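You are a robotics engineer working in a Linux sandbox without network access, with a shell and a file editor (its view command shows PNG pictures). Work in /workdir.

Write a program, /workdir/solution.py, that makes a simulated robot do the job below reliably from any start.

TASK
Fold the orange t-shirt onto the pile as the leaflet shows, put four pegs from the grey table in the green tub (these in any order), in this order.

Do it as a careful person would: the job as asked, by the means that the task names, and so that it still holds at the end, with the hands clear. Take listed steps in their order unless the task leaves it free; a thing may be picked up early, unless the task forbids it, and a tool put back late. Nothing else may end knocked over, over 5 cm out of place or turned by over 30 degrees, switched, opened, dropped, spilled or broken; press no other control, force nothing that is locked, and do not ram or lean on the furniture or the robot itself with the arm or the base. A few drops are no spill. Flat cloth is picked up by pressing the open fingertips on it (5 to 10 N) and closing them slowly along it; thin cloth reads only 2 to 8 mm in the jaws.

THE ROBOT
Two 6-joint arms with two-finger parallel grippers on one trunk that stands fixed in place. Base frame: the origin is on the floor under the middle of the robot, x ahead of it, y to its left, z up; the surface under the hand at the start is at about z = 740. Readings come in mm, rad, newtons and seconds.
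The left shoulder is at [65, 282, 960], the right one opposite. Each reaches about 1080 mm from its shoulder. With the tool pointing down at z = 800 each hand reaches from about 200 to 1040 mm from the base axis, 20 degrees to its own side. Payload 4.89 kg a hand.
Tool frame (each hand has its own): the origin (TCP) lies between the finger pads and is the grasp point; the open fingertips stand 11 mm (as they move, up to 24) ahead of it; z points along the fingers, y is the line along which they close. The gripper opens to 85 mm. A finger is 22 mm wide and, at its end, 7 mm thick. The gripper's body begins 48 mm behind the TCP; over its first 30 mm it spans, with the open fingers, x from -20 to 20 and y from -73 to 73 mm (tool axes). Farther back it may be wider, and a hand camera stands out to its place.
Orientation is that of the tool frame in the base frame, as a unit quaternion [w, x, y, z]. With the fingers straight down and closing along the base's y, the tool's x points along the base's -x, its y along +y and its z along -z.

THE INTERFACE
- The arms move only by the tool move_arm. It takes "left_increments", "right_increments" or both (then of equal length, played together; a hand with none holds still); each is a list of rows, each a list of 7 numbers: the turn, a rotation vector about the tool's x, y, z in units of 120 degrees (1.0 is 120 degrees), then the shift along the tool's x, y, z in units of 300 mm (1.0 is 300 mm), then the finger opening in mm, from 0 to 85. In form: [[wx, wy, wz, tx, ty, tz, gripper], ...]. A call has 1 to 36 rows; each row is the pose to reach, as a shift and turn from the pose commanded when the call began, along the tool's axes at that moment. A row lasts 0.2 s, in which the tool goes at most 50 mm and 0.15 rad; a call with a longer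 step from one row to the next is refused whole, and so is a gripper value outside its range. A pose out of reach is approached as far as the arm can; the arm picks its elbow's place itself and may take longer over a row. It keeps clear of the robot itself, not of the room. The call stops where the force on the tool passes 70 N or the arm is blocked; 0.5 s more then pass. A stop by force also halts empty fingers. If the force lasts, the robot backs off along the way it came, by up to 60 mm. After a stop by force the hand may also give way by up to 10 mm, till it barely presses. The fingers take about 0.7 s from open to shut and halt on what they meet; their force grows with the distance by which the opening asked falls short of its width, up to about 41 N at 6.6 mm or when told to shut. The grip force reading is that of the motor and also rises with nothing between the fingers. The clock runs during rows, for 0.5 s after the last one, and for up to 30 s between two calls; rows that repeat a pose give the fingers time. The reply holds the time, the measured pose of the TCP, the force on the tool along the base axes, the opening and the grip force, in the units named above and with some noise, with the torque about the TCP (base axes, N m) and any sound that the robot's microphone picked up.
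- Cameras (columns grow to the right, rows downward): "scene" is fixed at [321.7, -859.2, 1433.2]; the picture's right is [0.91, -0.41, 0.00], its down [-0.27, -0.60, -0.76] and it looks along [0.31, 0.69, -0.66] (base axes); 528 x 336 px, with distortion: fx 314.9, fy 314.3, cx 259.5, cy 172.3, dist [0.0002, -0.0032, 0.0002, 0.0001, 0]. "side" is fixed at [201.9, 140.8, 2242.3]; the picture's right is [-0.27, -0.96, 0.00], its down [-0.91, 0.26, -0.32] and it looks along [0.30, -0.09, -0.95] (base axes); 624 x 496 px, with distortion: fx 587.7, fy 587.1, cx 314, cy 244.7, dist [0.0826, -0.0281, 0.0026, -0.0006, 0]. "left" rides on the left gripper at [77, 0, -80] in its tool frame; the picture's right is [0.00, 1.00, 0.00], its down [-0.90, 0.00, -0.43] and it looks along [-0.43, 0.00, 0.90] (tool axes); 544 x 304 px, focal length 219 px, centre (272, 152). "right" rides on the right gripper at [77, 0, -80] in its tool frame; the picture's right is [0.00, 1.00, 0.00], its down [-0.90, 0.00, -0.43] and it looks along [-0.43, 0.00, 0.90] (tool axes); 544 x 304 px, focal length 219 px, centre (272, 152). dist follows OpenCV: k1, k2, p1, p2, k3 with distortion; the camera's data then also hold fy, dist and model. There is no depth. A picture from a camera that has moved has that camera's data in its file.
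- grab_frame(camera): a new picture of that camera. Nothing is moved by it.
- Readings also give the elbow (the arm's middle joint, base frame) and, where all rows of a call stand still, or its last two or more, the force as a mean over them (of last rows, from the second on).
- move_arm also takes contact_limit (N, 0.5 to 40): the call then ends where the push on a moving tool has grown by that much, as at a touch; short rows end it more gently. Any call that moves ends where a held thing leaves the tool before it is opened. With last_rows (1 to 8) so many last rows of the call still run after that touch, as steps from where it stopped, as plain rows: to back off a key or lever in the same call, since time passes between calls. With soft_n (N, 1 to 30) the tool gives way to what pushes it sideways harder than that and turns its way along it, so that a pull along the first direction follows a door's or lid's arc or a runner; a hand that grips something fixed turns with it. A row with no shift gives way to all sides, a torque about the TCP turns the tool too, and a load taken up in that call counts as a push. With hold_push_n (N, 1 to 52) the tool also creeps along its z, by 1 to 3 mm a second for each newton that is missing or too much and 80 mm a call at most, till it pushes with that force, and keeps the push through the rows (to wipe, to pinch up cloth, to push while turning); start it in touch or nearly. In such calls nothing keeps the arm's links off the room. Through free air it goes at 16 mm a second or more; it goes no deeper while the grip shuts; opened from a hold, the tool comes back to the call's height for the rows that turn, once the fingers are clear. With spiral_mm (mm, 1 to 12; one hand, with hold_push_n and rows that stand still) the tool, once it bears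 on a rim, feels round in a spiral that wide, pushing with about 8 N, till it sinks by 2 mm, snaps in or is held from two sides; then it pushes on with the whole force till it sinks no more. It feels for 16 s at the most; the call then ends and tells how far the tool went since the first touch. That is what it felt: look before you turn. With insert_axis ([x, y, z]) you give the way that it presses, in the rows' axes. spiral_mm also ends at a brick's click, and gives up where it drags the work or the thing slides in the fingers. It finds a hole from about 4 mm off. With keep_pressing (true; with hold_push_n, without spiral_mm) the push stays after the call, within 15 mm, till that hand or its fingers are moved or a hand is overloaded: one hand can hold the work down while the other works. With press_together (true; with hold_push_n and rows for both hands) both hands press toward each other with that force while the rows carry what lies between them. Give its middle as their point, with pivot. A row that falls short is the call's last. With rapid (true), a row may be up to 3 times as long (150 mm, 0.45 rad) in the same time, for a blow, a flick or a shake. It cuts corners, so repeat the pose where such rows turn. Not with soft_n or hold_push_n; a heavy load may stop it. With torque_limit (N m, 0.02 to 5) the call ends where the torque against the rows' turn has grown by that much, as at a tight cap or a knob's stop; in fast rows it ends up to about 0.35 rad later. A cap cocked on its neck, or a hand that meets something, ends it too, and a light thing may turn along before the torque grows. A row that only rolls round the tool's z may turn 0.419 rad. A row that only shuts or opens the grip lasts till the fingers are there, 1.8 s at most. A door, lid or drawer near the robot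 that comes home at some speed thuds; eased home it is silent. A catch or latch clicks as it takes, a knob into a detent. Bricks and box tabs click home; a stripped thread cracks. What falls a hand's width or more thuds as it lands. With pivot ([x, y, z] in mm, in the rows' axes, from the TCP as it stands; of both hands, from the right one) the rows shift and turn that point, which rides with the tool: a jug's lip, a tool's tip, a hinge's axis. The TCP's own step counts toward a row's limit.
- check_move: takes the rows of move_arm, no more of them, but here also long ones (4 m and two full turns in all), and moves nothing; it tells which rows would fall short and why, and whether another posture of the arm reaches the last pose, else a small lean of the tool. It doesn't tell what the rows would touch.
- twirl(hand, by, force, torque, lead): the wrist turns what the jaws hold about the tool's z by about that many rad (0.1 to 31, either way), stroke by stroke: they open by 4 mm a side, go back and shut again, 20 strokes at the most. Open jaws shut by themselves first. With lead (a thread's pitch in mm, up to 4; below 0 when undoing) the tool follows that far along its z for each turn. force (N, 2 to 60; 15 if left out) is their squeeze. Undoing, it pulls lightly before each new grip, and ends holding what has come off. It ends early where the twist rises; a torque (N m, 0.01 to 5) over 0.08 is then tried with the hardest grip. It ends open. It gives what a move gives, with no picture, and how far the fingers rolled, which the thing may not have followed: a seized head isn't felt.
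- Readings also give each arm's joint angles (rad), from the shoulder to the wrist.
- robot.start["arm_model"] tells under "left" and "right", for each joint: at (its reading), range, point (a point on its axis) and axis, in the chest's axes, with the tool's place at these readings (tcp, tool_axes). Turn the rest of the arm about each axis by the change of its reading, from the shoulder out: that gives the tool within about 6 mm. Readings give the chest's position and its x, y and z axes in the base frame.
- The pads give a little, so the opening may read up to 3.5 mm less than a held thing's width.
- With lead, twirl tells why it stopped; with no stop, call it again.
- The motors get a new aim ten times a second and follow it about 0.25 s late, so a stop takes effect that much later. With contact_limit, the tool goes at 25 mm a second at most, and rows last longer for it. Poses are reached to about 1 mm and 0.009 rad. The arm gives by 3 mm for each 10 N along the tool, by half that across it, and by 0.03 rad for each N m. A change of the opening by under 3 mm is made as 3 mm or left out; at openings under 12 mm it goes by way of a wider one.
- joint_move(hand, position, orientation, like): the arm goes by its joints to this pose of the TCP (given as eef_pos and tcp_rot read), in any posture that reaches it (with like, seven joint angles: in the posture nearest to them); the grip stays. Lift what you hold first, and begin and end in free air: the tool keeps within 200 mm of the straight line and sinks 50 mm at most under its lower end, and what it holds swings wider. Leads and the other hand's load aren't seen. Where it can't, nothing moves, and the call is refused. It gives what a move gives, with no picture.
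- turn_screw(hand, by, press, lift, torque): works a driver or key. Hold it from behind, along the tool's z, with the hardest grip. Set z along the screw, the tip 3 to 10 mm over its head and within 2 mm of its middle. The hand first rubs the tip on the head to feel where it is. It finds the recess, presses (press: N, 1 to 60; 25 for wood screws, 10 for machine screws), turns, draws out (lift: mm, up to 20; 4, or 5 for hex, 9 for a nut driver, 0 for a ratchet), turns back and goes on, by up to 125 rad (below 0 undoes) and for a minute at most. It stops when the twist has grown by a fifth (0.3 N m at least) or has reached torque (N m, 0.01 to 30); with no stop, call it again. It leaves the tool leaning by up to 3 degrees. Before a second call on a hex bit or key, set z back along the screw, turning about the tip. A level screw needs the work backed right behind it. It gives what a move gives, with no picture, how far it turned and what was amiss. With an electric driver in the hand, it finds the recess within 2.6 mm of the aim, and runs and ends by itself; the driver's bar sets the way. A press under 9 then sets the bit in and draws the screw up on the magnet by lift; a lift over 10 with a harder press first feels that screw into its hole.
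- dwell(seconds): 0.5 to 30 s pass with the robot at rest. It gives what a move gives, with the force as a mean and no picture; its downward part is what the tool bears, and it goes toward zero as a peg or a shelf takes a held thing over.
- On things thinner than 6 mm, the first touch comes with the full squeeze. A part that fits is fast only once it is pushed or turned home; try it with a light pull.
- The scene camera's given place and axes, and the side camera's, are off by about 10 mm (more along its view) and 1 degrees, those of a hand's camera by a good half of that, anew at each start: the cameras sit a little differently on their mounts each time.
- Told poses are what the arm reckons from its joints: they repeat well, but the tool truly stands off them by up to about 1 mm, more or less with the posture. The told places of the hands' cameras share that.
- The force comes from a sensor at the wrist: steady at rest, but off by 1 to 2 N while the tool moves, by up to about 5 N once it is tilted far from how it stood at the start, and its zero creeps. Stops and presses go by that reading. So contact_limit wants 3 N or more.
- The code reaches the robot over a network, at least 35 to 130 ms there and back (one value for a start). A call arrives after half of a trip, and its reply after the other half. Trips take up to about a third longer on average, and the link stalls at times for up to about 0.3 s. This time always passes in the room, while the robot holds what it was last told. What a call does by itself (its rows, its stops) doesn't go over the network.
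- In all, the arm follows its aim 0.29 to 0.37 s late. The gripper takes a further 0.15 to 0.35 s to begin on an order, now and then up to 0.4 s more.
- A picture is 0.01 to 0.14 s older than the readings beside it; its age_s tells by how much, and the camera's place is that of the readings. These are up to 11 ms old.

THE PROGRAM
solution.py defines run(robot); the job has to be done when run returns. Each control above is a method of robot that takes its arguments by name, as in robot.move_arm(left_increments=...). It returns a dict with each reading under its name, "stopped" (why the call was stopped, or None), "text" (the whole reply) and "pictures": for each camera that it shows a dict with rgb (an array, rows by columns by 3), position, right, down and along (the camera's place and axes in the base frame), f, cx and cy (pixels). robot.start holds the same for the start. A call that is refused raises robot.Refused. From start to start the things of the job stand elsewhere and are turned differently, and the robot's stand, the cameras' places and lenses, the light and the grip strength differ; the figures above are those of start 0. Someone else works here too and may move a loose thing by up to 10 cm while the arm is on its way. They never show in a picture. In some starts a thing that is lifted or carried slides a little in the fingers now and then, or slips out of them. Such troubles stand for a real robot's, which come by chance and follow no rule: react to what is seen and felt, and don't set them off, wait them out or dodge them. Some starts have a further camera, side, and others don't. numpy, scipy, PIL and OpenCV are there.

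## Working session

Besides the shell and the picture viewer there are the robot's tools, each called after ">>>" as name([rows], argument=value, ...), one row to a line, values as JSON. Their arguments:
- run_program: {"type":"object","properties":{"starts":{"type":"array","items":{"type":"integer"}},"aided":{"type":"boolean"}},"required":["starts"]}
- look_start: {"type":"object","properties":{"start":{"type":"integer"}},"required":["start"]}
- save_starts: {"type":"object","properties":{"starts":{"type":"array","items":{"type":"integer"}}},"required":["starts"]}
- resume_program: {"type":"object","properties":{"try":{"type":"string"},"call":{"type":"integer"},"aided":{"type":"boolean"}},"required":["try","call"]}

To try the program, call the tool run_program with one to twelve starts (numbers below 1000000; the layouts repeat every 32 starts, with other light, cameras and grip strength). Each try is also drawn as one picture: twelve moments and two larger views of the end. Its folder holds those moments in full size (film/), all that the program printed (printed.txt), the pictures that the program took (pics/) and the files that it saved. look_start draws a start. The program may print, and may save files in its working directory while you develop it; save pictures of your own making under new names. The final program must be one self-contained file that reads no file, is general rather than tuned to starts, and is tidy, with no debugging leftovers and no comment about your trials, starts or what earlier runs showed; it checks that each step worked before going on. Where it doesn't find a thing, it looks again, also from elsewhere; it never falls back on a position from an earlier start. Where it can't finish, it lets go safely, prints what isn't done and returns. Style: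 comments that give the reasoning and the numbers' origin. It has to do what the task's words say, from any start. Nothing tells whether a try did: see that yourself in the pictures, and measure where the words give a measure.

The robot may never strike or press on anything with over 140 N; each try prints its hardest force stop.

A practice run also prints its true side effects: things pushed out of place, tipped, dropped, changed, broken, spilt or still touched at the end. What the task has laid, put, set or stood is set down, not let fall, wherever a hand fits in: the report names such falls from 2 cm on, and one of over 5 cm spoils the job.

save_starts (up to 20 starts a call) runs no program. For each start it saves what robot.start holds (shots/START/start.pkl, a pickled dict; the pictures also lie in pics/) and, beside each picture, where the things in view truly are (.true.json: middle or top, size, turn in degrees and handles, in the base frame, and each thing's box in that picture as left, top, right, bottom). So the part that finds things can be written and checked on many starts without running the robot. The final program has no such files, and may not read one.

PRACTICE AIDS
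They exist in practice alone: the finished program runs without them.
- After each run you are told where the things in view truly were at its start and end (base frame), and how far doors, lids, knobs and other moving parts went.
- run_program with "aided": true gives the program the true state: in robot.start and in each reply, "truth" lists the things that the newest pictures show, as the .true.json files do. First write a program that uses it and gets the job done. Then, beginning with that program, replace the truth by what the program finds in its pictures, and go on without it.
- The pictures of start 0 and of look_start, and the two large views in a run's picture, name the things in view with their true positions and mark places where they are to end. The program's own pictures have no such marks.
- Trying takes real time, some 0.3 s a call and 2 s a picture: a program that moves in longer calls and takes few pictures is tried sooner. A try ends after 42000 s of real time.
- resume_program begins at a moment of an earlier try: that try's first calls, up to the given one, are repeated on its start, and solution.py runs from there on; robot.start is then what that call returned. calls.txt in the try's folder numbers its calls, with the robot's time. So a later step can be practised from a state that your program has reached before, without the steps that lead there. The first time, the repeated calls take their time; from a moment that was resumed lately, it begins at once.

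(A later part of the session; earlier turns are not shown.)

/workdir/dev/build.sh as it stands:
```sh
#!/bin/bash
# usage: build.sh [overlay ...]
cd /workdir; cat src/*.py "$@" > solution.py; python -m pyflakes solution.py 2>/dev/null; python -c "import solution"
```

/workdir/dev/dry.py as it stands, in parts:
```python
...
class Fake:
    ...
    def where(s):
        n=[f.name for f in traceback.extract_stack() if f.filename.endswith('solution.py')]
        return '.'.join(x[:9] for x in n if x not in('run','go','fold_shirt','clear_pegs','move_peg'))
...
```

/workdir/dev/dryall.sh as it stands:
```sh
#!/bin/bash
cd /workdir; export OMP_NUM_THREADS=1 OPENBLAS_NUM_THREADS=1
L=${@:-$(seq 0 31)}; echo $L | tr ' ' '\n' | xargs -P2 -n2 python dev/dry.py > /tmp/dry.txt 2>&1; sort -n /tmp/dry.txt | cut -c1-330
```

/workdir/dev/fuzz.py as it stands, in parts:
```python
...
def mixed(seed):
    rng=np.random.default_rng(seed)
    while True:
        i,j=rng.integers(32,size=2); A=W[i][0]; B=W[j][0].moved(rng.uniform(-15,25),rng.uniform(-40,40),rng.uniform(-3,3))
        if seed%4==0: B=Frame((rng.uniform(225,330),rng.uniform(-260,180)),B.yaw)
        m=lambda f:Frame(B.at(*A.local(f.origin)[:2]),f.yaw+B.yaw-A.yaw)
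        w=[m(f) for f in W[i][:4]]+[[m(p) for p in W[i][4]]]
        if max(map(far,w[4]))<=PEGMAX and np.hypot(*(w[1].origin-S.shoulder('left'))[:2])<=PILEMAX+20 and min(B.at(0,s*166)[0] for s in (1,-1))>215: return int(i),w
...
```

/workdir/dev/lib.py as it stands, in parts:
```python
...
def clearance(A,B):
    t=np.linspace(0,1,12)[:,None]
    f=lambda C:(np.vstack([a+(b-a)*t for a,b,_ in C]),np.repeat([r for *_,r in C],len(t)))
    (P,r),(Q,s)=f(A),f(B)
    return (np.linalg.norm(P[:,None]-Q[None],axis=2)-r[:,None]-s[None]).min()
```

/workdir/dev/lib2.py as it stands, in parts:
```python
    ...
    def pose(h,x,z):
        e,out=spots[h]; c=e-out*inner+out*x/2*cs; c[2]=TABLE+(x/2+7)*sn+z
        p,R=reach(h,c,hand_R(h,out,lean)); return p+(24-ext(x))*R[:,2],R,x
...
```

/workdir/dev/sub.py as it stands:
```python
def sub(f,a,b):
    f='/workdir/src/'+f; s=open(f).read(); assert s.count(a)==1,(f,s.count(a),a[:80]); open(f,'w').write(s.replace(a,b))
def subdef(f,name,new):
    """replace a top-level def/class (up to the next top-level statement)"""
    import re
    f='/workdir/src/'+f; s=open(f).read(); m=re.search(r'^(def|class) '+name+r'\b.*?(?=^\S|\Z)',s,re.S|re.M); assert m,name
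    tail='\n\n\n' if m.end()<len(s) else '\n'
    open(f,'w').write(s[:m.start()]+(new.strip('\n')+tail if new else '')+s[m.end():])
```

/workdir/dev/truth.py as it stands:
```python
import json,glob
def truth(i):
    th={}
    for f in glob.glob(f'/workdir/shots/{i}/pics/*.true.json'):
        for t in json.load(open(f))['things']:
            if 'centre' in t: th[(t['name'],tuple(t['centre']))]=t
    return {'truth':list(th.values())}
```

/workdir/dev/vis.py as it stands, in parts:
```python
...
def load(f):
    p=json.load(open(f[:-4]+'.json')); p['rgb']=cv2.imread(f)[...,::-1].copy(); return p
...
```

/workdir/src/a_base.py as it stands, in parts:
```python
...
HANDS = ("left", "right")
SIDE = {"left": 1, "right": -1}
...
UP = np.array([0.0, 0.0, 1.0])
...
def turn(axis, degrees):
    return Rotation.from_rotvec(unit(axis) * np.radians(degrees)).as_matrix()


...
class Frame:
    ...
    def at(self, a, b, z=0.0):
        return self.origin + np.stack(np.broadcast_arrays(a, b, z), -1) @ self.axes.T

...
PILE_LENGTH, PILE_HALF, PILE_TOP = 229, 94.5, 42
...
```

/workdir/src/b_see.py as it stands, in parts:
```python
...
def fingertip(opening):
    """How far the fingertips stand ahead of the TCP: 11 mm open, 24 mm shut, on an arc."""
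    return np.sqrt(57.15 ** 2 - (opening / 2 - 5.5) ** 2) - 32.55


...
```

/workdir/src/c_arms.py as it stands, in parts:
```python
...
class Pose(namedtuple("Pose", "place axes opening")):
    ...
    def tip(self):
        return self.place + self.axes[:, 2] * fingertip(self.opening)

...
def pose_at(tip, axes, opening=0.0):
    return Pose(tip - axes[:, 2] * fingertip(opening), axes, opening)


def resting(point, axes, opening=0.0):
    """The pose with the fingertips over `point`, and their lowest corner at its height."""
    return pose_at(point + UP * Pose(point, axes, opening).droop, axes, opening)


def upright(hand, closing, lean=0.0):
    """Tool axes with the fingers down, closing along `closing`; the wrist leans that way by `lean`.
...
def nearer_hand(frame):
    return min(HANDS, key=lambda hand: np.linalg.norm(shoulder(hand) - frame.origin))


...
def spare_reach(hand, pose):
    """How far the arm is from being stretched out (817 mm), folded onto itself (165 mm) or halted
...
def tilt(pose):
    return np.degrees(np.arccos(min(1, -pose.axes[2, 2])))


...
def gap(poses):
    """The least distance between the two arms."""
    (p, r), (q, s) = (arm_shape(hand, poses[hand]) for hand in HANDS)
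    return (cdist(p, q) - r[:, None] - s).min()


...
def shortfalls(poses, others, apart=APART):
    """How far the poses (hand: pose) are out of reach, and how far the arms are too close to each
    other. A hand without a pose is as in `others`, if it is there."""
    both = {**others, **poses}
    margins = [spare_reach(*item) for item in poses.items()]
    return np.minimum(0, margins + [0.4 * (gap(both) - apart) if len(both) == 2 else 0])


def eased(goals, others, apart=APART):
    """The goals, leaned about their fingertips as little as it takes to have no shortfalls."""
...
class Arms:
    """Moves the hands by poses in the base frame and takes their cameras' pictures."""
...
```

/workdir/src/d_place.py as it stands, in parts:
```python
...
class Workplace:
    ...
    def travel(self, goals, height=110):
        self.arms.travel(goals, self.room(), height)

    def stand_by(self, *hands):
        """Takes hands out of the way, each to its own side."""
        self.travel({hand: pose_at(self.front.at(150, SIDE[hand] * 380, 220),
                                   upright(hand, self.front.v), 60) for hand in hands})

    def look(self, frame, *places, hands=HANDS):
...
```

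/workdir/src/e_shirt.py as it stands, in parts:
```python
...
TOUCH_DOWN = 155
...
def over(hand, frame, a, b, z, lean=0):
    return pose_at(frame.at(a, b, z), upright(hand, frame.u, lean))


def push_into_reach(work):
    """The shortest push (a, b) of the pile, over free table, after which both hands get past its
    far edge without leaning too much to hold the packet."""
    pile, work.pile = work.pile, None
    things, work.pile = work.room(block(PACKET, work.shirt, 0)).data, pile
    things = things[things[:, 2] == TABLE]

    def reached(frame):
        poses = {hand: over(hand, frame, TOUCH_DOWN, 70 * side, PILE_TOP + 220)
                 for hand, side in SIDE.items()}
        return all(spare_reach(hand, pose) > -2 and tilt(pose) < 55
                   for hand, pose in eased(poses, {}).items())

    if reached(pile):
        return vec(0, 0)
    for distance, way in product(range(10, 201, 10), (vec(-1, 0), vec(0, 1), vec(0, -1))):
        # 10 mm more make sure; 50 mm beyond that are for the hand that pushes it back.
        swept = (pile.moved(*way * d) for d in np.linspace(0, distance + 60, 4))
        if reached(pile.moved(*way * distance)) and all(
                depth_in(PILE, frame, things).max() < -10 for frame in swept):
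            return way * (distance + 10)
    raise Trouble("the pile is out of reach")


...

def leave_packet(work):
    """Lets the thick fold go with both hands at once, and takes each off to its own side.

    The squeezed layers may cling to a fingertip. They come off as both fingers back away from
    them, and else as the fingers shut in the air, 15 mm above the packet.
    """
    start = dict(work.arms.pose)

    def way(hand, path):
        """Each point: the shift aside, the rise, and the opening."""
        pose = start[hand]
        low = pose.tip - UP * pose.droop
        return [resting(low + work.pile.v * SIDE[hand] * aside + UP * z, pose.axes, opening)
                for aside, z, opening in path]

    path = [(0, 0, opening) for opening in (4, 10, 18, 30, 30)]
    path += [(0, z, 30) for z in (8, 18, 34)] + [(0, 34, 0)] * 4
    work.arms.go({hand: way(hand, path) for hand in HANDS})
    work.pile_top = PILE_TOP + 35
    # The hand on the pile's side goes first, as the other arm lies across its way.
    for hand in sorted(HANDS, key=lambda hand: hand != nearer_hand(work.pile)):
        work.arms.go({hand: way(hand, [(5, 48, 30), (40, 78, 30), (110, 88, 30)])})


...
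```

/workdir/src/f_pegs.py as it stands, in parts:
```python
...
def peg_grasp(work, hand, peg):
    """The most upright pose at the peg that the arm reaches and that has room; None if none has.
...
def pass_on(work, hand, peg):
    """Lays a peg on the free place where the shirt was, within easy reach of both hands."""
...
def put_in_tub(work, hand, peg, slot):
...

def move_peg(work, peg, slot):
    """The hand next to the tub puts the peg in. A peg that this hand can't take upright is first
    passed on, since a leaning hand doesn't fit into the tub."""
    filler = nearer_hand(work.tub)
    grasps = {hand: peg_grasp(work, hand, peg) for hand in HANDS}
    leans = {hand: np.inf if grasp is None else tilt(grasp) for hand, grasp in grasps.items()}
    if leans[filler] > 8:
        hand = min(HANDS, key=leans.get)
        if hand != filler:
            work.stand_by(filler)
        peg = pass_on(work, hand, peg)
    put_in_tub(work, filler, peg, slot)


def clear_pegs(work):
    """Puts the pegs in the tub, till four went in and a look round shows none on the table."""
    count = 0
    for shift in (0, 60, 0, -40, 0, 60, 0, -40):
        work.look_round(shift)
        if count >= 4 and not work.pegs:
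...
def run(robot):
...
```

```bash
cd /workdir; export OMP_NUM_THREADS=1 OPENBLAS_NUM_THREADS=1; cat > /tmp/f.py <<'E'
import sys; sys.path[:0]=['/workdir','/workdir/dev']
seed=int(sys.argv[1]); sys.argv=sys.argv[:1]
import fuzz, dry, solution as S, numpy as np
i,w=fuzz.mixed(seed); dry.world=lambda _:w
fm=lambda f:(f.origin[:2].round().tolist(),round(f.yaw))
print('front',fm(w[0]),'pile',fm(w[1]),'tub',fm(w[2]),'leaf',fm(w[3]),'pegs',[fm(p) for p in w[4]])
f=dry.Fake(i); t0=S.Arms.travel; n=[0]
def tr(self,goals,room,*a):
    try: return t0(self,goals,room,*a)
    except S.Trouble:
        print(f.where()); G=S.eased(goals,self.pose)
        for h in S.HANDS:
            for tag,p in (('now',self.pose[h]),('goal',G.get(h))):
                if p: print(' ',h,tag,p.tip.round(),'tilt',round(S.tilt(p)),'reach',round(S.spare_reach(h,p)),'room',round(S.clearance(room,h,p)))
        print('  gap',round(S.gap(self.pose)),round(S.gap({**self.pose,**G}))); n[0]+=1
        if n[0]>1: sys.exit()
        raise
S.Arms.travel=tr
S.run(f)
E
python /tmp/f.py 49 & python /tmp/f.py 52 > /tmp/52.txt; wait; cat /tmp/52.txt
```

```text
front ([249.0, -250.0], 4) pile ([388.0, -651.0], 10) tub ([414.0, 180.0], 53) leaf ([753.0, -227.0], -7) pegs [([453.0, 366.0], -22), ([712.0, 92.0], 171), ([911.0, -638.0], -13), ([671.0, -584.0], -161)]
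pile_shir.misfit_on.stand_by.travel
  left now [ 251. -492.  902.] tilt 67 reach 85 room 40
  left goal [372. 140. 960.] tilt 0 reach 88 room 40
  right now [ 314. -846.  884.] tilt 0 reach 91 room 40
  right goal [ 425. -618.  960.] tilt 0 reach 88 room 40
  gap -11 368
Giving up, because no free way for the arm.
Not done: not all pegs are in the tub; the pile is not back in its place; the shirt does not lie neatly on the pile.
front ([283.0, 166.0], -1) pile ([447.0, -223.0], -6) tub ([468.0, 490.0], -10) leaf ([839.0, 73.0], 7) pegs [([586.0, 658.0], -61), ([384.0, -412.0], 33), ([845.0, -232.0], 124), ([827.0, 686.0], -168)]
The shirt's edges (near, far, right, left) are off the pile's by [ 0. -0.  0.  0.] mm.
put_in_tu.pick_peg.travel
  left now [450. 494. 850.] tilt 0 reach 88 room 40
  left goal [ 384. -410.  816.] tilt 7 reach -3 room 40
  right now [ 428. -215.  960.] tilt 0 reach 88 room 40
  gap 403 -45
Looking again, because no free way for the arm.
put_in_tu.pick_peg.travel
  left now [436. 545. 960.] tilt 0 reach 88 room 40
  left goal [ 383. -410.  816.] tilt 7 reach -3 room 40
  right now [ 428. -215.  960.] tilt 0 reach 88 room 40
  gap 403 -45
```

```bash
cd /workdir; export OMP_NUM_THREADS=1 OPENBLAS_NUM_THREADS=1; cat > /tmp/g.py <<'E'
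import sys; sys.path[:0]=['/workdir','/workdir/dev']
args=sys.argv[1:]; sys.argv=sys.argv[:1]
import fuzz, dry, solution as S, numpy as np
W0=dry.world
for a in args:
    if a[0]=='L': i=int(a[1:]); w=W0(i)
    else: i,w=fuzz.mixed(int(a))
    dry.world=lambda _:w
    f=dry.Fake(i); st=S.steps; g0=S.Arms.go
    def go(self,ways,*a,**k):
        wh=f.where(); p0=dict(self.pose); g0(self,ways,*a,**k)
        if ('lay_on' in wh and 'take' not in wh and 'see' not in wh) or 'leave' in wh or 'misfit_on.stand' in wh:
            rows=st(p0,ways,k.get('speed',240)); P=dict(p0); o=[]
            for r in rows: P.update(r); o.append((round(S.gap(P)),round(S.tilt(P['left'])),round(S.tilt(P['right']))))
            print('  ',wh[-22:],list(ways),self.pose['left'].tip.round(),o[::max(1,len(o)//7)],o[-1])
        if 'look_roun' in wh and f.stage==5: raise SystemExit
    S.Arms.go=go; print(a,w[1].origin.round(),round(w[1].yaw))
    try: S.run(f)
    except SystemExit: pass
    print('  slid',getattr(f,'most',0)); S.Arms.go=g0
E
python /tmp/g.py 49 28 > /tmp/a.txt & python /tmp/g.py L11 L6 > /tmp/b.txt; wait; cat /tmp/a.txt /tmp/b.txt | cut -c1-250
```

```text
49 [ 388. -651.  740.] 10
   shir.attempt.lay_on_pi ['left', 'right'] [ 286. -177. 1020.] [(55, 12, 12), (55, 12, 12), (55, 11, 11), (55, 9, 9), (55, 8, 8), (54, 5, 5), (54, 3, 3), (53, 0, 0), (53, 0, 0), (53, 0, 0), (53, 0, 0)] (53, 0, 0)
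   shir.attempt.lay_on_pi ['left', 'right'] [ 270. -601.  806.] [(65, 5, 0), (82, 18, 0), (106, 32, 0), (101, 45, 0), (109, 52, 0), (51, 44, 0), (20, 40, 1), (21, 49, 1)] (22, 52, 0)
   pile_shir.leave_pac ['left', 'right'] [ 270. -601.  840.] [(22, 52, 0), (22, 52, 0), (22, 52, 0), (22, 52, 0), (22, 52, 0), (22, 53, 0), (22, 54, 0), (22, 55, 0), (22, 54, 0), (22, 54, 0), (22, 54, 0), (22, 54, 0)] (22, 54, 0)
   pile_shir.leave_pac ['right'] [ 270. -601.  840.] [(22, 54, 0), (22, 54, 0), (22, 54, 0), (22, 54, 0)] (22, 54, 0)
   pile_shir.leave_pac ['left'] [ 251. -492.  902.] [(22, 55, 0), (22, 60, 0), (10, 64, 0), (-3, 64, 0), (-9, 65, 0), (-11, 67, 0)] (-11, 67, 0)
Giving up, because no free way for the arm.
Not done: not all pegs are in the tub; the pile is not back in its place; the shirt does not lie neatly on the pile.
  slid [-19.69440261   0.        ]
28 [ 327. -510.  740.] 2
   shir.attempt.lay_on_pi ['left', 'right'] [ 272.  -49. 1020.] [(56, 12, 12), (56, 12, 12), (56, 11, 11), (56, 9, 9), (56, 8, 8), (56, 5, 5), (56, 3, 3), (56, 0, 0), (56, 0, 0), (56, 0, 0), (56, 0, 0)] (56, 0, 0)
   shir.attempt.lay_on_pi ['left', 'right'] [ 237. -442.  800.] [(60, 2, 0), (71, 7, 0), (77, 13, 0), (72, 19, 0), (62, 17, 0), (22, 7, 0), (21, 17, 8), (22, 31, 20)] (22, 31, 20)
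   pile_shir.leave_pac ['left', 'right'] [ 237. -442.  834.] [(22, 31, 20), (22, 31, 20), (22, 31, 20), (22, 31, 20), (22, 31, 20), (22, 33, 22), (22, 34, 23), (22, 35, 25), (22, 34, 24), (22, 34, 24), (22, 34, 24), (22, 34, 24)] (22, 34, 24)
   pile_shir.leave_pac ['right'] [ 237. -442.  834.] [(22, 34, 25), (22, 34, 30), (21, 34, 36), (21, 34, 42)] (21, 34, 42)
   pile_shir.leave_pac ['left'] [ 233. -332.  896.] [(22, 40, 42), (26, 46, 42), (22, 53, 42), (17, 60, 42), (11, 64, 42), (7, 69, 42), (1, 74, 42), (-3, 80, 42), (-6, 86, 42), (-7, 92, 42), (-6, 97, 42), (-4, 104, 42)] (-4, 104, 42)
   stand_by.travel.travel ['left', 'right'] [377. 266. 960.] [(-1, 103, 49), (11, 102, 70), (25, 96, 67), (87, 84, 50), (160, 68, 34), (240, 51, 20), (330, 32, 13), (370, 13, 5), (350, 0, 0)] (350, 0, 0)
The shirt's edges (near, far, right, left) are off the pile's by [ 1. -1.  1.  1.] mm.
  slid 0
L11 [ 376. -688.  740.] -12
   shir.attempt.lay_on_pi ['left', 'right'] [ 278. -169. 1020.] [(55, 12, 12), (55, 12, 12), (54, 11, 11), (54, 9, 9), (54, 8, 8), (54, 5, 5), (54, 3, 3), (54, 0, 0), (54, 0, 0), (54, 0, 0), (53, 0, 0)] (53, 0, 0)
   shir.attempt.lay_on_pi ['left', 'right'] [ 332. -474.  799.] [(63, 4, 0), (83, 18, 0), (107, 31, 0), (124, 44, 0), (125, 51, 0), (109, 35, 0), (58, 20, 0), (22, 11, 1)] (22, 12, 2)
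   pile_shir.leave_pac ['left', 'right'] [ 332. -474.  833.] [(22, 12, 2), (22, 12, 2), (22, 12, 2), (22, 12, 2), (22, 12, 2), (23, 12, 2), (24, 13, 2), (29, 13, 2), (28, 13, 2), (28, 13, 2), (28, 13, 2), (28, 13, 2)] (28, 13, 2)
   pile_shir.leave_pac ['right'] [ 332. -474.  833.] [(29, 13, 2), (24, 13, 2), (23, 13, 7), (21, 13, 11)] (21, 13, 11)
   pile_shir.leave_pac ['left'] [ 355. -366.  888.] [(22, 13, 11), (22, 15, 11), (21, 13, 11), (32, 12, 11)] (32, 12, 11)
   stand_by.travel.travel ['left', 'right'] [367. 146. 960.] [(32, 12, 11), (56, 11, 10), (89, 9, 8), (132, 8, 7), (184, 6, 5), (242, 4, 3), (305, 2, 2), (371, 0, 0)] (371, 0, 0)
The shirt's edges (near, far, right, left) are off the pile's by [ 1. -1.  1.  1.] mm.
   stand_by.travel.travel ['left', 'right'] [367. 146. 960.] [(369, 0, 25), (369, 0, 23), (370, 0, 21), (370, 0, 18), (370, 0, 16), (370, 0, 13), (369, 0, 11), (369, 0, 8), (369, 0, 5), (370, 0, 3), (371, 0, 0), (371, 0, 0)] (371, 0, 0)
  slid [  0.         130.63147633]
L6 [ 418. -466.  740.] 8
   shir.attempt.lay_on_pi ['left', 'right'] [ 272.   -5. 1020.] [(56, 12, 12), (56, 11, 11), (56, 9, 9), (56, 8, 8), (56, 5, 5), (56, 3, 3), (56, 0, 0), (56, 0, 0), (56, 0, 0), (56, 0, 0)] (56, 0, 0)
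   shir.attempt.lay_on_pi ['left', 'right'] [ 322. -409.  797.] [(58, 2, 0), (67, 6, 0), (76, 11, 0), (80, 15, 0), (74, 16, 0), (44, 8, 0), (28, 3, 1), (22, 4, 2)] (22, 7, 2)
   pile_shir.leave_pac ['left', 'right'] [ 322. -409.  831.] [(22, 7, 2), (22, 7, 2), (22, 7, 2), (22, 7, 2), (22, 7, 2), (23, 7, 2), (23, 7, 2), (23, 7, 2), (24, 7, 2), (24, 7, 2), (24, 7, 2), (24, 7, 2)] (24, 7, 2)
   pile_shir.leave_pac ['right'] [ 322. -409.  831.] [(27, 7, 2), (22, 7, 1), (22, 7, 3), (21, 7, 7)] (21, 7, 7)
   pile_shir.leave_pac ['left'] [ 306. -300.  887.] [(22, 9, 7), (19, 15, 7), (21, 20, 7), (12, 19, 7), (22, 19, 7)] (22, 19, 7)
   stand_by.travel.travel ['left', 'right'] [365. 330. 960.] [(22, 19, 7), (75, 17, 6), (137, 14, 5), (206, 11, 4), (282, 9, 3), (362, 6, 2), (371, 3, 1), (327, 0, 0)] (327, 0, 0)
The shirt's edges (near, far, right, left) are off the pile's by [ 1. -1.  1.  1.] mm.
  slid 0
```

```bash
cd /workdir; export OMP_NUM_THREADS=1 OPENBLAS_NUM_THREADS=1; python - <<'E'
import sys; sys.path.insert(0,'dev')
from sub import *
subdef('e_shirt.py','leave_packet','''def leave_packet(work):
    """Lets the thick fold go with both hands at once.

    The squeezed layers may cling to a fingertip. They come off as both fingers back away from
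    them, and else as the fingers shut in the air, 15 mm above the packet.
    """
    start = dict(work.arms.pose)

    def follow(path):
        """Each point: the shift along the pile, the rise, and the opening."""
        work.arms.go({hand: [resting(pose.tip + work.pile.u * along + UP * (z - pose.droop),
                                     pose.axes, opening) for along, z, opening in path]
                      for hand, pose in start.items()})

    follow([(0, 0, opening) for opening in (4, 10, 18, 30, 30)]
           + [(0, z, 30) for z in (8, 18, 34)] + [(0, 34, 0)] * 4)
    # The hands leave forward, since close to the robot one arm's shoulder is in the other's way.
    follow([(0, 48, 30), (30, 78, 30), (110, 100, 30)])
    work.pile_top = PILE_TOP + 35
''')
sub('d_place.py','''    def stand_by(self, *hands):
        """Takes hands out of the way, each to its own side."""
        self.travel({hand: pose_at(self.front.at(150, SIDE[hand] * 380, 220),
                                   upright(hand, self.front.v), 60) for hand in hands})
''','''    def waiting(self, *hands):
        """Poses that have hands out of the way, each on its own side."""
        return {hand: pose_at(self.front.at(150, SIDE[hand] * 380, 220),
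                              upright(hand, self.front.v), 60) for hand in hands}

    def stand_by(self, *hands):
        self.travel(self.waiting(*hands))
''')
subdef('f_pegs.py','move_peg','''def move_peg(work, peg, slot):
    """The hand next to the tub puts the peg in. A peg that this hand can't take upright is first
    passed on, since a leaning hand doesn't fit into the tub."""

    def bother(hand):
        """The hand's lean at the peg; each mm that it comes too near the other arm adds 1."""
        grasp = peg_grasp(work, hand, peg)
        if grasp is None:
            return np.inf
        return tilt(grasp) + max(0, 80 - gap({**work.waiting(*HANDS), hand: grasp}))

    filler = nearer_hand(work.tub)
    if bother(filler) > 8:
        hand = min(HANDS, key=bother)
        if hand != filler:
            work.stand_by(filler)
        peg = pass_on(work, hand, peg)
    put_in_tub(work, filler, peg, slot)
''')
E
dev/build.sh; python /tmp/g.py 49 28 > /tmp/a.txt & python /tmp/g.py L11 L6 > /tmp/b.txt; wait; cat /tmp/a.txt /tmp/b.txt | grep -v "attempt.lay" | cut -c1-200; python dev/fuzz.py 52
```

```text
49 [ 388. -651.  740.] 10
   _shir.leave_pac.follow ['left', 'right'] [ 270. -601.  840.] [(22, 52, 0), (22, 52, 0), (22, 52, 0), (22, 52, 0), (22, 52, 0), (22, 53, 0), (22, 54, 0), (22, 55, 0), (22, 54, 0), (22, 54, 0), (22, 
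   _shir.leave_pac.follow ['left', 'right'] [ 379. -581.  914.] [(22, 55, 0), (38, 53, 0), (66, 55, 0), (96, 56, 0)] (96, 56, 0)
   stand_by.travel.travel ['left', 'right'] [372. 140. 960.] [(96, 56, 0), (76, 51, 0), (67, 44, 0), (76, 38, 0), (111, 30, 0), (165, 23, 0), (226, 15, 0), (296, 8, 0), (368, 0, 0)] (368, 0, 0)
The shirt's edges (near, far, right, left) are off the pile's by [ 1. -1.  1.  1.] mm.
   stand_by.travel.travel ['left', 'right'] [372. 140. 960.] [(397, 0, 25), (346, 0, 21), (325, 0, 17), (328, 0, 13), (346, 0, 8), (366, 0, 4), (368, 0, 0), (368, 0, 0)] (368, 0, 0)
  slid [-19.69440261   0.        ]
28 [ 327. -510.  740.] 2
   _shir.leave_pac.follow ['left', 'right'] [ 237. -442.  834.] [(22, 31, 20), (22, 31, 20), (22, 31, 20), (22, 31, 20), (22, 31, 20), (22, 33, 22), (22, 34, 23), (22, 35, 25), (22, 34, 24), (22, 34, 
   _shir.leave_pac.follow ['left', 'right'] [ 347. -438.  908.] [(21, 36, 26), (31, 30, 20), (41, 29, 20), (51, 29, 20)] (51, 29, 20)
   stand_by.travel.travel ['left', 'right'] [377. 266. 960.] [(51, 29, 20), (90, 26, 18), (91, 23, 16), (128, 19, 13), (186, 16, 11), (254, 12, 8), (325, 8, 6), (378, 4, 3), (350, 0, 0)] (350, 0, 0)
The shirt's edges (near, far, right, left) are off the pile's by [ 1. -1.  1.  1.] mm.
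  slid 0
L11 [ 376. -688.  740.] -12
   _shir.leave_pac.follow ['left', 'right'] [ 332. -474.  833.] [(22, 12, 2), (22, 12, 2), (22, 12, 2), (22, 12, 2), (22, 12, 2), (23, 12, 2), (24, 13, 2), (29, 13, 2), (28, 13, 2), (28, 13, 2), (28, 
   _shir.leave_pac.follow ['left', 'right'] [ 440. -496.  900.] [(31, 13, 2), (58, 16, 2), (77, 20, 2), (94, 25, 2)] (94, 25, 2)
   stand_by.travel.travel ['left', 'right'] [367. 146. 960.] [(94, 25, 2), (107, 22, 2), (98, 19, 2), (122, 16, 1), (169, 12, 1), (226, 8, 1), (294, 4, 0), (371, 0, 0)] (371, 0, 0)
The shirt's edges (near, far, right, left) are off the pile's by [ 1. -1.  1.  1.] mm.
   stand_by.travel.travel ['left', 'right'] [367. 146. 960.] [(369, 0, 25), (369, 0, 23), (370, 0, 21), (370, 0, 18), (370, 0, 16), (370, 0, 13), (369, 0, 11), (369, 0, 8), (369, 0, 5), (370, 0, 3), (
  slid [  0.         130.63147633]
L6 [ 418. -466.  740.] 8
   _shir.leave_pac.follow ['left', 'right'] [ 322. -409.  831.] [(22, 7, 2), (22, 7, 2), (22, 7, 2), (22, 7, 2), (22, 7, 2), (23, 7, 2), (23, 7, 2), (23, 7, 2), (24, 7, 2), (24, 7, 2), (24, 7, 2), (24
   _shir.leave_pac.follow ['left', 'right'] [ 431. -393.  899.] [(23, 7, 2), (32, 7, 2), (43, 7, 2), (52, 7, 2)] (52, 7, 2)
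   stand_by.travel.travel ['left', 'right'] [365. 330. 960.] [(52, 7, 2), (113, 6, 2), (143, 5, 2), (179, 5, 1), (234, 4, 1), (300, 3, 1), (373, 2, 1), (373, 1, 0), (327, 0, 0)] (327, 0, 0)
The shirt's edges (near, far, right, left) are off the pile's by [ 1. -1.  1.  1.] mm.
  slid 0
52 30 [283. 166.] -1  
```

```bash
cd /workdir; export OMP_NUM_THREADS=1 OPENBLAS_NUM_THREADS=1; cat > /tmp/h.py <<'E'
import sys; sys.path[:0]=['/workdir','/workdir/dev']
import dry, solution as S, numpy as np
class Done(Exception): pass
def rel(work,outs,**k):
    room=work.room(); o=[]
    for h in S.HANDS:
        p=work.arms.pose[h]; u=work.front.u; lean=np.degrees(np.arcsin(-p.axes[:,2]@u))
        c=[round(S.clearance(room,h,S.pose_at(p.tip+40*u+S.UP*22,S.turn(work.front.v,l-lean-4)@p.axes,36))) for l in (lean,18,13,8,3)]
        o.append(f"{h[0]} lean {lean:.0f} {c}")
    print(i,*o,flush=True); raise Done
S.release=rel
for i in map(int,sys.argv[1:]):
    try: S.run(dry.Fake(i))
    except Done: pass
E
seq 0 31 | xargs -P2 -n16 python /tmp/h.py | sort -n
```

```text
0 l lean 20 [40, 40, 40, 40, 40] r lean 20 [40, 40, 40, 40, 40]
1 l lean 20 [34, 37, 40, 40, 40] r lean 21 [-13, -10, -2, 5, 6]
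2 l lean 20 [-8, -5, 2, 10, 15] r lean 20 [21, 25, 34, 40, 40]
3 l lean 20 [40, 40, 40, 40, 40] r lean 20 [23, 26, 35, 40, 40]
4 l lean 19 [8, 9, 17, 26, 29] r lean 17 [5, 4, 13, 22, 25]
5 l lean 15 [40, 40, 40, 40, 40] r lean 14 [7, 0, 9, 18, 20]
6 l lean 21 [-13, -8, 0, 9, 11] r lean 20 [-14, -15, -11, -2, 1]
7 l lean 20 [40, 40, 40, 40, 40] r lean 17 [40, 40, 40, 40, 40]
8 l lean 20 [40, 40, 40, 40, 40] r lean 20 [36, 39, 40, 40, 40]
9 l lean 20 [40, 40, 40, 40, 40] r lean 12 [34, 24, 33, 40, 40]
10 l lean 16 [40, 40, 40, 40, 40] r lean 19 [36, 37, 40, 40, 40]
11 l lean 20 [12, 12, 13, 17, 21] r lean 19 [-12, -13, -9, -3, 3]
12 l lean 20 [40, 40, 40, 40, 40] r lean 20 [40, 40, 40, 40, 40]
13 l lean 20 [40, 40, 40, 40, 40] r lean 20 [-11, -7, 2, 10, 11]
14 l lean 20 [19, 19, 21, 25, 29] r lean 17 [-11, -11, -9, -1, 2]
15 l lean 18 [13, 14, 19, 25, 32] r lean 11 [40, 40, 40, 40, 40]
16 l lean 20 [40, 40, 40, 40, 40] r lean 8 [22, 8, 14, 22, 27]
17 l lean 20 [20, 23, 32, 40, 40] r lean 20 [-9, -9, -4, 4, 10]
18 l lean 20 [-6, -3, 5, 13, 16] r lean 15 [0, -6, 3, 11, 14]
19 l lean 20 [40, 40, 40, 40, 40] r lean 20 [12, 16, 25, 34, 36]
20 l lean 20 [40, 40, 40, 40, 40] r lean 20 [40, 40, 40, 40, 40]
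21 l lean 9 [39, 23, 32, 40, 40] r lean 1 [-6, -14, -15, -14, -9]
22 l lean 20 [-10, -7, 2, 11, 13] r lean 20 [39, 40, 40, 40, 40]
23 l lean 13 [10, 2, 10, 19, 22] r lean 3 [32, 12, 21, 30, 32]
24 l lean 15 [40, 40, 40, 40, 40] r lean 3 [40, 25, 33, 40, 40]
25 l lean 21 [-15, -13, -8, 1, 3] r lean 20 [31, 35, 40, 40, 40]
26 l lean 17 [40, 40, 40, 40, 40] r lean 20 [40, 40, 40, 40, 40]
27 l lean 20 [40, 40, 40, 40, 40] r lean 20 [23, 26, 35, 40, 40]
28 l lean 20 [18, 22, 31, 40, 40] r lean 18 [20, 20, 29, 38, 40]
29 l lean 20 [33, 36, 40, 40, 40] r lean 20 [20, 23, 32, 40, 40]
30 l lean 20 [35, 38, 40, 40, 40] r lean 20 [40, 40, 40, 40, 40]
31 l lean 17 [25, 23, 32, 40, 40] r lean 12 [-6, -8, -6, -5, -1]
```

```bash
cd /workdir; export OMP_NUM_THREADS=1 OPENBLAS_NUM_THREADS=1; (seq 64 255 | xargs -P2 -n4 python dev/fuzz.py > /tmp/fuzz.txt 2>&1); wc -l /tmp/fuzz.txt; grep "{\|\['\|\[\"\|Error" /tmp/fuzz.txt | grep -v "^[0-9]* [0-9]* \[[^]]*\] -*[0-9]* {'room': ([-0-9]*, 'mpt.turn_face.spread.release')} $" | sort -n | cut -c1-260
```

```text
Still running in the background as job /tmp/bash_jobs.1000/02e9b4a0a2fa (pid 2191).
```

```bash
for i in $(seq 56); do [ -f /tmp/bash_jobs.1000/02e9b4a0a2fa/rc ] && break; sleep 10; done; wc -l /tmp/fuzz.txt; cat /tmp/bash_jobs.1000/02e9b4a0a2fa/stdout
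```

```text
186 /tmp/fuzz.txt
```

```bash
for i in $(seq 56); do [ -f /tmp/bash_jobs.1000/02e9b4a0a2fa/rc ] && break; sleep 5; done; cat /tmp/bash_jobs.1000/02e9b4a0a2fa/stdout
```

```text
192 /tmp/fuzz.txt
65 5 [ 296. -152.] 1 {'roll': (8, 'pile_shir.attempt.lay_on_pi')} 
90 20 [ 252. -239.] 3 {'roll': (-4, 'pass_on.carry_peg.travel')} 
108 0 [ 250. -227.] 2 {'roll': (0, 'pass_on.carry_peg.travel')} 
141 12 [517.  19.] 1  ["Looking again, because a peg can't be reached.", "Looking again, because a peg can't be reached.", "Looking again, because a peg can't be reached.", "Looking again, because a peg can't be reached.", "Looking again, because a peg can't b
144 10 [ 256. -228.] -2 {'reach': (-13, 'pile_shir.attempt.lay_on_pi'), 'roll': (10, 'pile_shir.leave_pac.follow'), 'gap': (-96, 'pile_shir.leave_pac.follow')} ['Giving up, because no free way for the arm.', 'Not done: not all pegs are in the tub; the pile is 
196 8 [ 237. -254.] 6 {'gap': (2, 't.turn_face.spread.take_hold')} 
202 5 [ 241. -216.] 4 {'roll': (-5, 'pile_shir.attempt.lay_on_pi')} 
212 0 [ 243. -198.] 5 {'roll': (0, 'pass_on.carry_peg.travel')} 
227 13 [461. -37.] 0  ["Looking again, because a peg can't be reached."]
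232 20 [ 263. -138.] 2 {'roll': (-3, 'pass_on.carry_peg.travel')} 
244 31 [ 251. -247.] 1 {'reach': (-10, 'pile_shir.leave_pac.follow'), 'room': (-14, 'mpt.turn_face.spread.release'), 'gap': (-86, 'pile_shir.attempt.lay_on_pi')} ['Giving up, because no free way for the arm.', 'Not done: not all pegs are in the tub; the pile i
```

```bash
cd /workdir; export OMP_NUM_THREADS=1 OPENBLAS_NUM_THREADS=1; python - <<'E'
import pickle
s=pickle.load(open('shots/0/start.pkl','rb')); m=s['arm_model']['right']
print([ (j['range']) for j in (m['joints'] if 'joints' in m else m)] if True else '')
E
python /tmp/g.py 144 244 202 > /tmp/a.txt & (python /tmp/f.py 141 | head -3;  python /tmp/f.py 227 | head -3; python /tmp/f.py 90 | head -1) > /tmp/b.txt; wait; cat /tmp/a.txt /tmp/b.txt | grep -v "(5[0-9], 12, 12)\|stand_by" | cut -c1-250
```

```text
144 [ 366. -613.  740.] -15
   shir.attempt.lay_on_pi ['left', 'right'] [ 243. -506.  797.] [(64, 5, 0), (80, 19, 0), (87, 34, 0), (77, 48, 0), (73, 49, 0), (22, 29, 1), (22, 26, 5), (-49, 14, 3), (-67, 15, 3)] (-67, 15, 3)
   _shir.leave_pac.follow ['left', 'right'] [ 243. -506.  831.] [(-67, 15, 3), (-67, 15, 3), (-67, 15, 3), (-67, 15, 3), (-67, 15, 3), (-69, 15, 4), (-70, 16, 4), (-70, 17, 4), (-69, 17, 4), (-69, 17, 4), (-69, 17, 4), (-69, 17, 4)] (-69, 17, 4)
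   _shir.leave_pac.follow ['left', 'right'] [ 349. -535.  901.] [(-96, 15, 3), (-63, 16, 2), (-76, 17, 1), (-28, 20, 1), (22, 26, 2)] (22, 26, 2)
The shirt's edges (near, far, right, left) are off the pile's by [ 1. -1.  0.  1.] mm.
Giving up, because no free way for the arm.
Not done: not all pegs are in the tub; the pile is not back in its place.
  slid [-59.47387939   0.        ]
244 [ 450. -655.  740.] -28
   shir.attempt.lay_on_pi ['left', 'right'] [ 238. -464.  798.] [(63, 5, 0), (73, 19, 0), (70, 33, 0), (57, 47, 0), (57, 48, 0), (22, 25, 3), (21, 20, 21), (-86, 3, 11)] (-81, 8, 12)
   _shir.leave_pac.follow ['left', 'right'] [ 238. -464.  832.] [(-81, 8, 12), (-81, 8, 12), (-81, 8, 12), (-81, 8, 12), (-81, 8, 12), (-78, 9, 13), (-68, 11, 12), (-66, 8, 12), (-67, 8, 12), (-67, 8, 12), (-67, 8, 12), (-67, 8, 12)] (-67, 8, 12)
   _shir.leave_pac.follow ['left', 'right'] [ 336. -515.  900.] [(-61, 7, 17), (-53, 10, 12), (-48, 12, 8), (-63, 10, 9), (-43, 12, 9), (-12, 16, 10), (22, 22, 10)] (22, 22, 10)
The shirt's edges (near, far, right, left) are off the pile's by [ 0. -1.  0.  1.] mm.
Giving up, because no free way for the arm.
Not done: not all pegs are in the tub; the pile is not back in its place.
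  slid [-189.63470396    0.        ]
202 [ 407. -614.  740.] 27
   shir.attempt.lay_on_pi ['left', 'right'] [ 298. -590.  805.] [(61, 3, 0), (72, 12, 0), (76, 21, 0), (91, 30, 0), (85, 29, 0), (55, 28, 0), (35, 32, 2), (22, 46, 1)] (22, 46, 1)
   _shir.leave_pac.follow ['left', 'right'] [ 298. -590.  839.] [(22, 46, 1), (22, 46, 1), (22, 46, 1), (22, 46, 1), (22, 46, 1), (22, 47, 1), (22, 47, 1), (22, 47, 1), (22, 47, 1), (22, 47, 1), (22, 47, 1), (22, 47, 1)] (22, 47, 1)
   _shir.leave_pac.follow ['left', 'right'] [ 396. -540.  913.] [(22, 47, 1), (53, 46, 1), (84, 46, 1), (117, 46, 1)] (117, 46, 1)
The shirt's edges (near, far, right, left) are off the pile's by [ 0. -1.  0.  1.] mm.
  slid 0
front ([517.0, 19.0], 1) pile ([668.0, -347.0], 1) tub ([945.0, 386.0], 143) leaf ([1101.0, 61.0], -4) pegs [([979.0, -424.0], 14), ([898.0, -270.0], 172), ([1055.0, 94.0], -101), ([734.0, 584.0], -133)]
The shirt's edges (near, far, right, left) are off the pile's by [ 1. -1.  1.  1.] mm.
Looking again, because a peg can't be reached.
front ([461.0, -37.0], 0) pile ([635.0, -404.0], 2) tub ([583.0, 438.0], -3) leaf ([1002.0, 9.0], -18) pegs [([1076.0, -532.0], -83), ([830.0, -536.0], -123), ([1067.0, 436.0], 12), ([800.0, 319.0], -34)]
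The shirt's edges (near, far, right, left) are off the pile's by [ 0. -1.  1.  1.] mm.
Looking again, because a peg can't be reached.
front ([252.0, -239.0], 3) pile ([407.0, -581.0], 9) tub ([455.0, 243.0], 122) leaf ([816.0, -331.0], 2) pegs [([829.0, 55.0], -161), ([809.0, -702.0], -177), ([357.0, -795.0], -64), ([702.0, 126.0], 108)]Traceback (most recent call last):
  File "<stdin>", line 3, in <module>
TypeError: string indices must be integers, not 'str'
```

```bash
cd /workdir; export OMP_NUM_THREADS=1 OPENBLAS_NUM_THREADS=1; python - <<'E'
import pickle,sys
s=pickle.load(open('shots/0/start.pkl','rb')); m=s['arm_model']['right']
print({k:(v.get('range') if isinstance(v,dict) else '') for k,v in m.items()} if isinstance(m,dict) else m)
sys.path.insert(0,'dev')
from sub import *
sub('e_shirt.py','''    """The shortest push (a, b) of the pile, over free table, after which both hands get past its
    far edge without leaning too much to hold the packet."""
''','''    """The shortest push (a, b) of the pile, over free table, after which both hands get past its
    far edge and onto its near one without leaning too much to hold the packet."""
''')
sub('e_shirt.py','''        poses = {hand: over(hand, frame, TOUCH_DOWN, 70 * side, PILE_TOP + 220)
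                 for hand, side in SIDE.items()}
        return all(spare_reach(hand, pose) > -2 and tilt(pose) < 55
                   for hand, pose in eased(poses, {}).items())
''','''        ends = (eased({hand: over(hand, frame, a, 70 * side, PILE_TOP + z)
                       for hand, side in SIDE.items()}, {})
                for a, z in ((TOUCH_DOWN, 220), (-95, 48)))
        return all(shortfalls(poses, {}).min() > -2 and max(map(tilt, poses.values())) < 55
                   for poses in ends)
''')
E
dev/build.sh; python /tmp/g.py 144 244 202 > /tmp/a.txt & python /tmp/g.py 49 28 L11 > /tmp/b.txt; wait; cat /tmp/a.txt /tmp/b.txt | grep -v "(5[0-9], 12, 12)\|stand_by\|follow" | cut -c1-250
```

```text
{'at': '', 'range': '', 'point': '', 'axis': '', 'slides': '', 'tcp': '', 'tool_axes': ''}
144 [ 366. -613.  740.] -15
   shir.attempt.lay_on_pi ['left', 'right'] [ 317. -463.  799.] [(63, 5, 0), (84, 18, 0), (109, 32, 0), (125, 46, 0), (126, 46, 0), (80, 26, 0), (39, 14, 1), (22, 13, 3)] (22, 14, 3)
The shirt's edges (near, far, right, left) are off the pile's by [ 1. -1.  0.  0.] mm.
  slid [ 0.         60.78892132]
244 [ 450. -655.  740.] -28
Giving up, because the pile is out of reach.
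Not done: not all pegs are in the tub; the shirt does not lie neatly on the pile.
  slid 0
202 [ 407. -614.  740.] 27
   shir.attempt.lay_on_pi ['left', 'right'] [ 298. -590.  805.] [(61, 3, 0), (72, 12, 0), (76, 21, 0), (91, 30, 0), (85, 29, 0), (55, 28, 0), (35, 32, 2), (22, 46, 1)] (22, 46, 1)
The shirt's edges (near, far, right, left) are off the pile's by [ 0. -1.  0.  1.] mm.
  slid 0
49 [ 388. -651.  740.] 10
   shir.attempt.lay_on_pi ['left', 'right'] [ 265. -570.  805.] [(63, 4, 0), (76, 16, 0), (93, 28, 0), (107, 39, 0), (107, 40, 0), (33, 31, 0), (28, 32, 1), (22, 46, 1)] (22, 46, 1)
The shirt's edges (near, far, right, left) are off the pile's by [ 1. -1.  1.  1.] mm.
  slid [-19.69440261  30.60955381]
28 [ 327. -510.  740.] 2
   shir.attempt.lay_on_pi ['left', 'right'] [ 237. -422.  800.] [(59, 2, 0), (68, 6, 0), (73, 11, 0), (67, 15, 0), (56, 13, 0), (22, 3, 1), (9, 8, 3), (16, 25, 15)] (22, 31, 19)
The shirt's edges (near, far, right, left) are off the pile's by [ 1. -1.  1.  0.] mm.
  slid [ 0.         20.69729327]
L11 [ 376. -688.  740.] -12
   shir.attempt.lay_on_pi ['left', 'right'] [ 332. -474.  799.] [(63, 4, 0), (83, 18, 0), (107, 31, 0), (124, 44, 0), (125, 51, 0), (109, 35, 0), (58, 20, 0), (22, 11, 1)] (22, 12, 2)
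The shirt's edges (near, far, right, left) are off the pile's by [ 1. -1.  1.  1.] mm.
  slid [  0.         130.63147633]
```

```bash
cd /workdir; export OMP_NUM_THREADS=1 OPENBLAS_NUM_THREADS=1; python - <<'E'
import pickle,sys
s=pickle.load(open('shots/0/start.pkl','rb')); print(s['arm_model']['right']['range'])
E
timeout 570 dev/dryall.sh | sed "s/'B[^,}]*,\? \?//g; s/attempt.turn_face.spread.//" | cut -c1-170
```

```text
[[-2.96706, 2.96706], [-1.65806, 1.95477], [0.0, 0.0], [0.03491, 2.86234], [-1.15192, 4.76475], [-2.96706, 2.96706], [-3.05433, 3.05433]]
0 117 {} shift35 Pr10  []
1 117 {'roll': (20, 'pile_shir.attempt.lay_on_pi')} 0r11/-1 shift0  []
2 117 {} shift0  []
3 117 {} shift0  []
4 126 {'laylean': -55} shift-0 Pl14  []
5 117 {} shift0  []
6 117 {'room': (-4, 'release'), } 0r6/-3 shift-20  []
7 122 {} shift20  []
8 126 {} shift-30 Pl22  []
9 117 {} shift40 Pl10 Pr10  []
10 118 {} shift-30 Pr15  []
11 129 {'room': (1, 'put_in_tu.set_down'), 'roll': (19, 'pile_shir.slide_pil'), 'gap': (3, 'take_hold'), 'pushtilt': -25, 'laylean': -53} 0r46/2 shift1 2l12/2 slid[  0. 1
12 117 {'room': (1, 'put_in_tu.set_down')} shift25  []
13 117 {} shift25  []
14 126 {} shift0 Pl15  []
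15 126 {} shift65 3r-6/-4 Pl20  []
16 117 {} shift-0 3r-12/-2  []
17 117 {'room': (1, 'release')} shift20  []
18 117 {} shift-0 Pr42  []
19 118 {} shift5  []
20 117 {} shift45  []
21 117 {'room': (0, 'release')} shift-5 1r-2/-3U 3l-7/-3 3r-21/1  []
22 126 {} shift-20 Pl10  []
23 118 {'reach': (-5, 'attempt.fold_hem.take_hold'), 'room': (2, 'attempt.fold_side.take_hold')} shift-20 1r-1/-3U 3r-18/0  []
24 117 {} shift10 1r-10/-3U 3r-25/-0 Pr35  []
25 118 {'room': (-1, 'release')} 0l6/-2 shift0  []
26 128 {'pushtilt': -25, 'laylean': -49} shift-35 Pr10 slid[-130.    0.]/[0. 0.] []
27 117 {} shift5  []
28 117 {} shift30  []
29 117 {} shift-5 Pr16  []
30 118 {} shift-5 Pr15  []
31 128 {'room': (2, 'release'), 'pushtilt': -25, 'laylean': -51} shift0 2l6/-1 slid[-110.    0.]/[0. 0.] []
```

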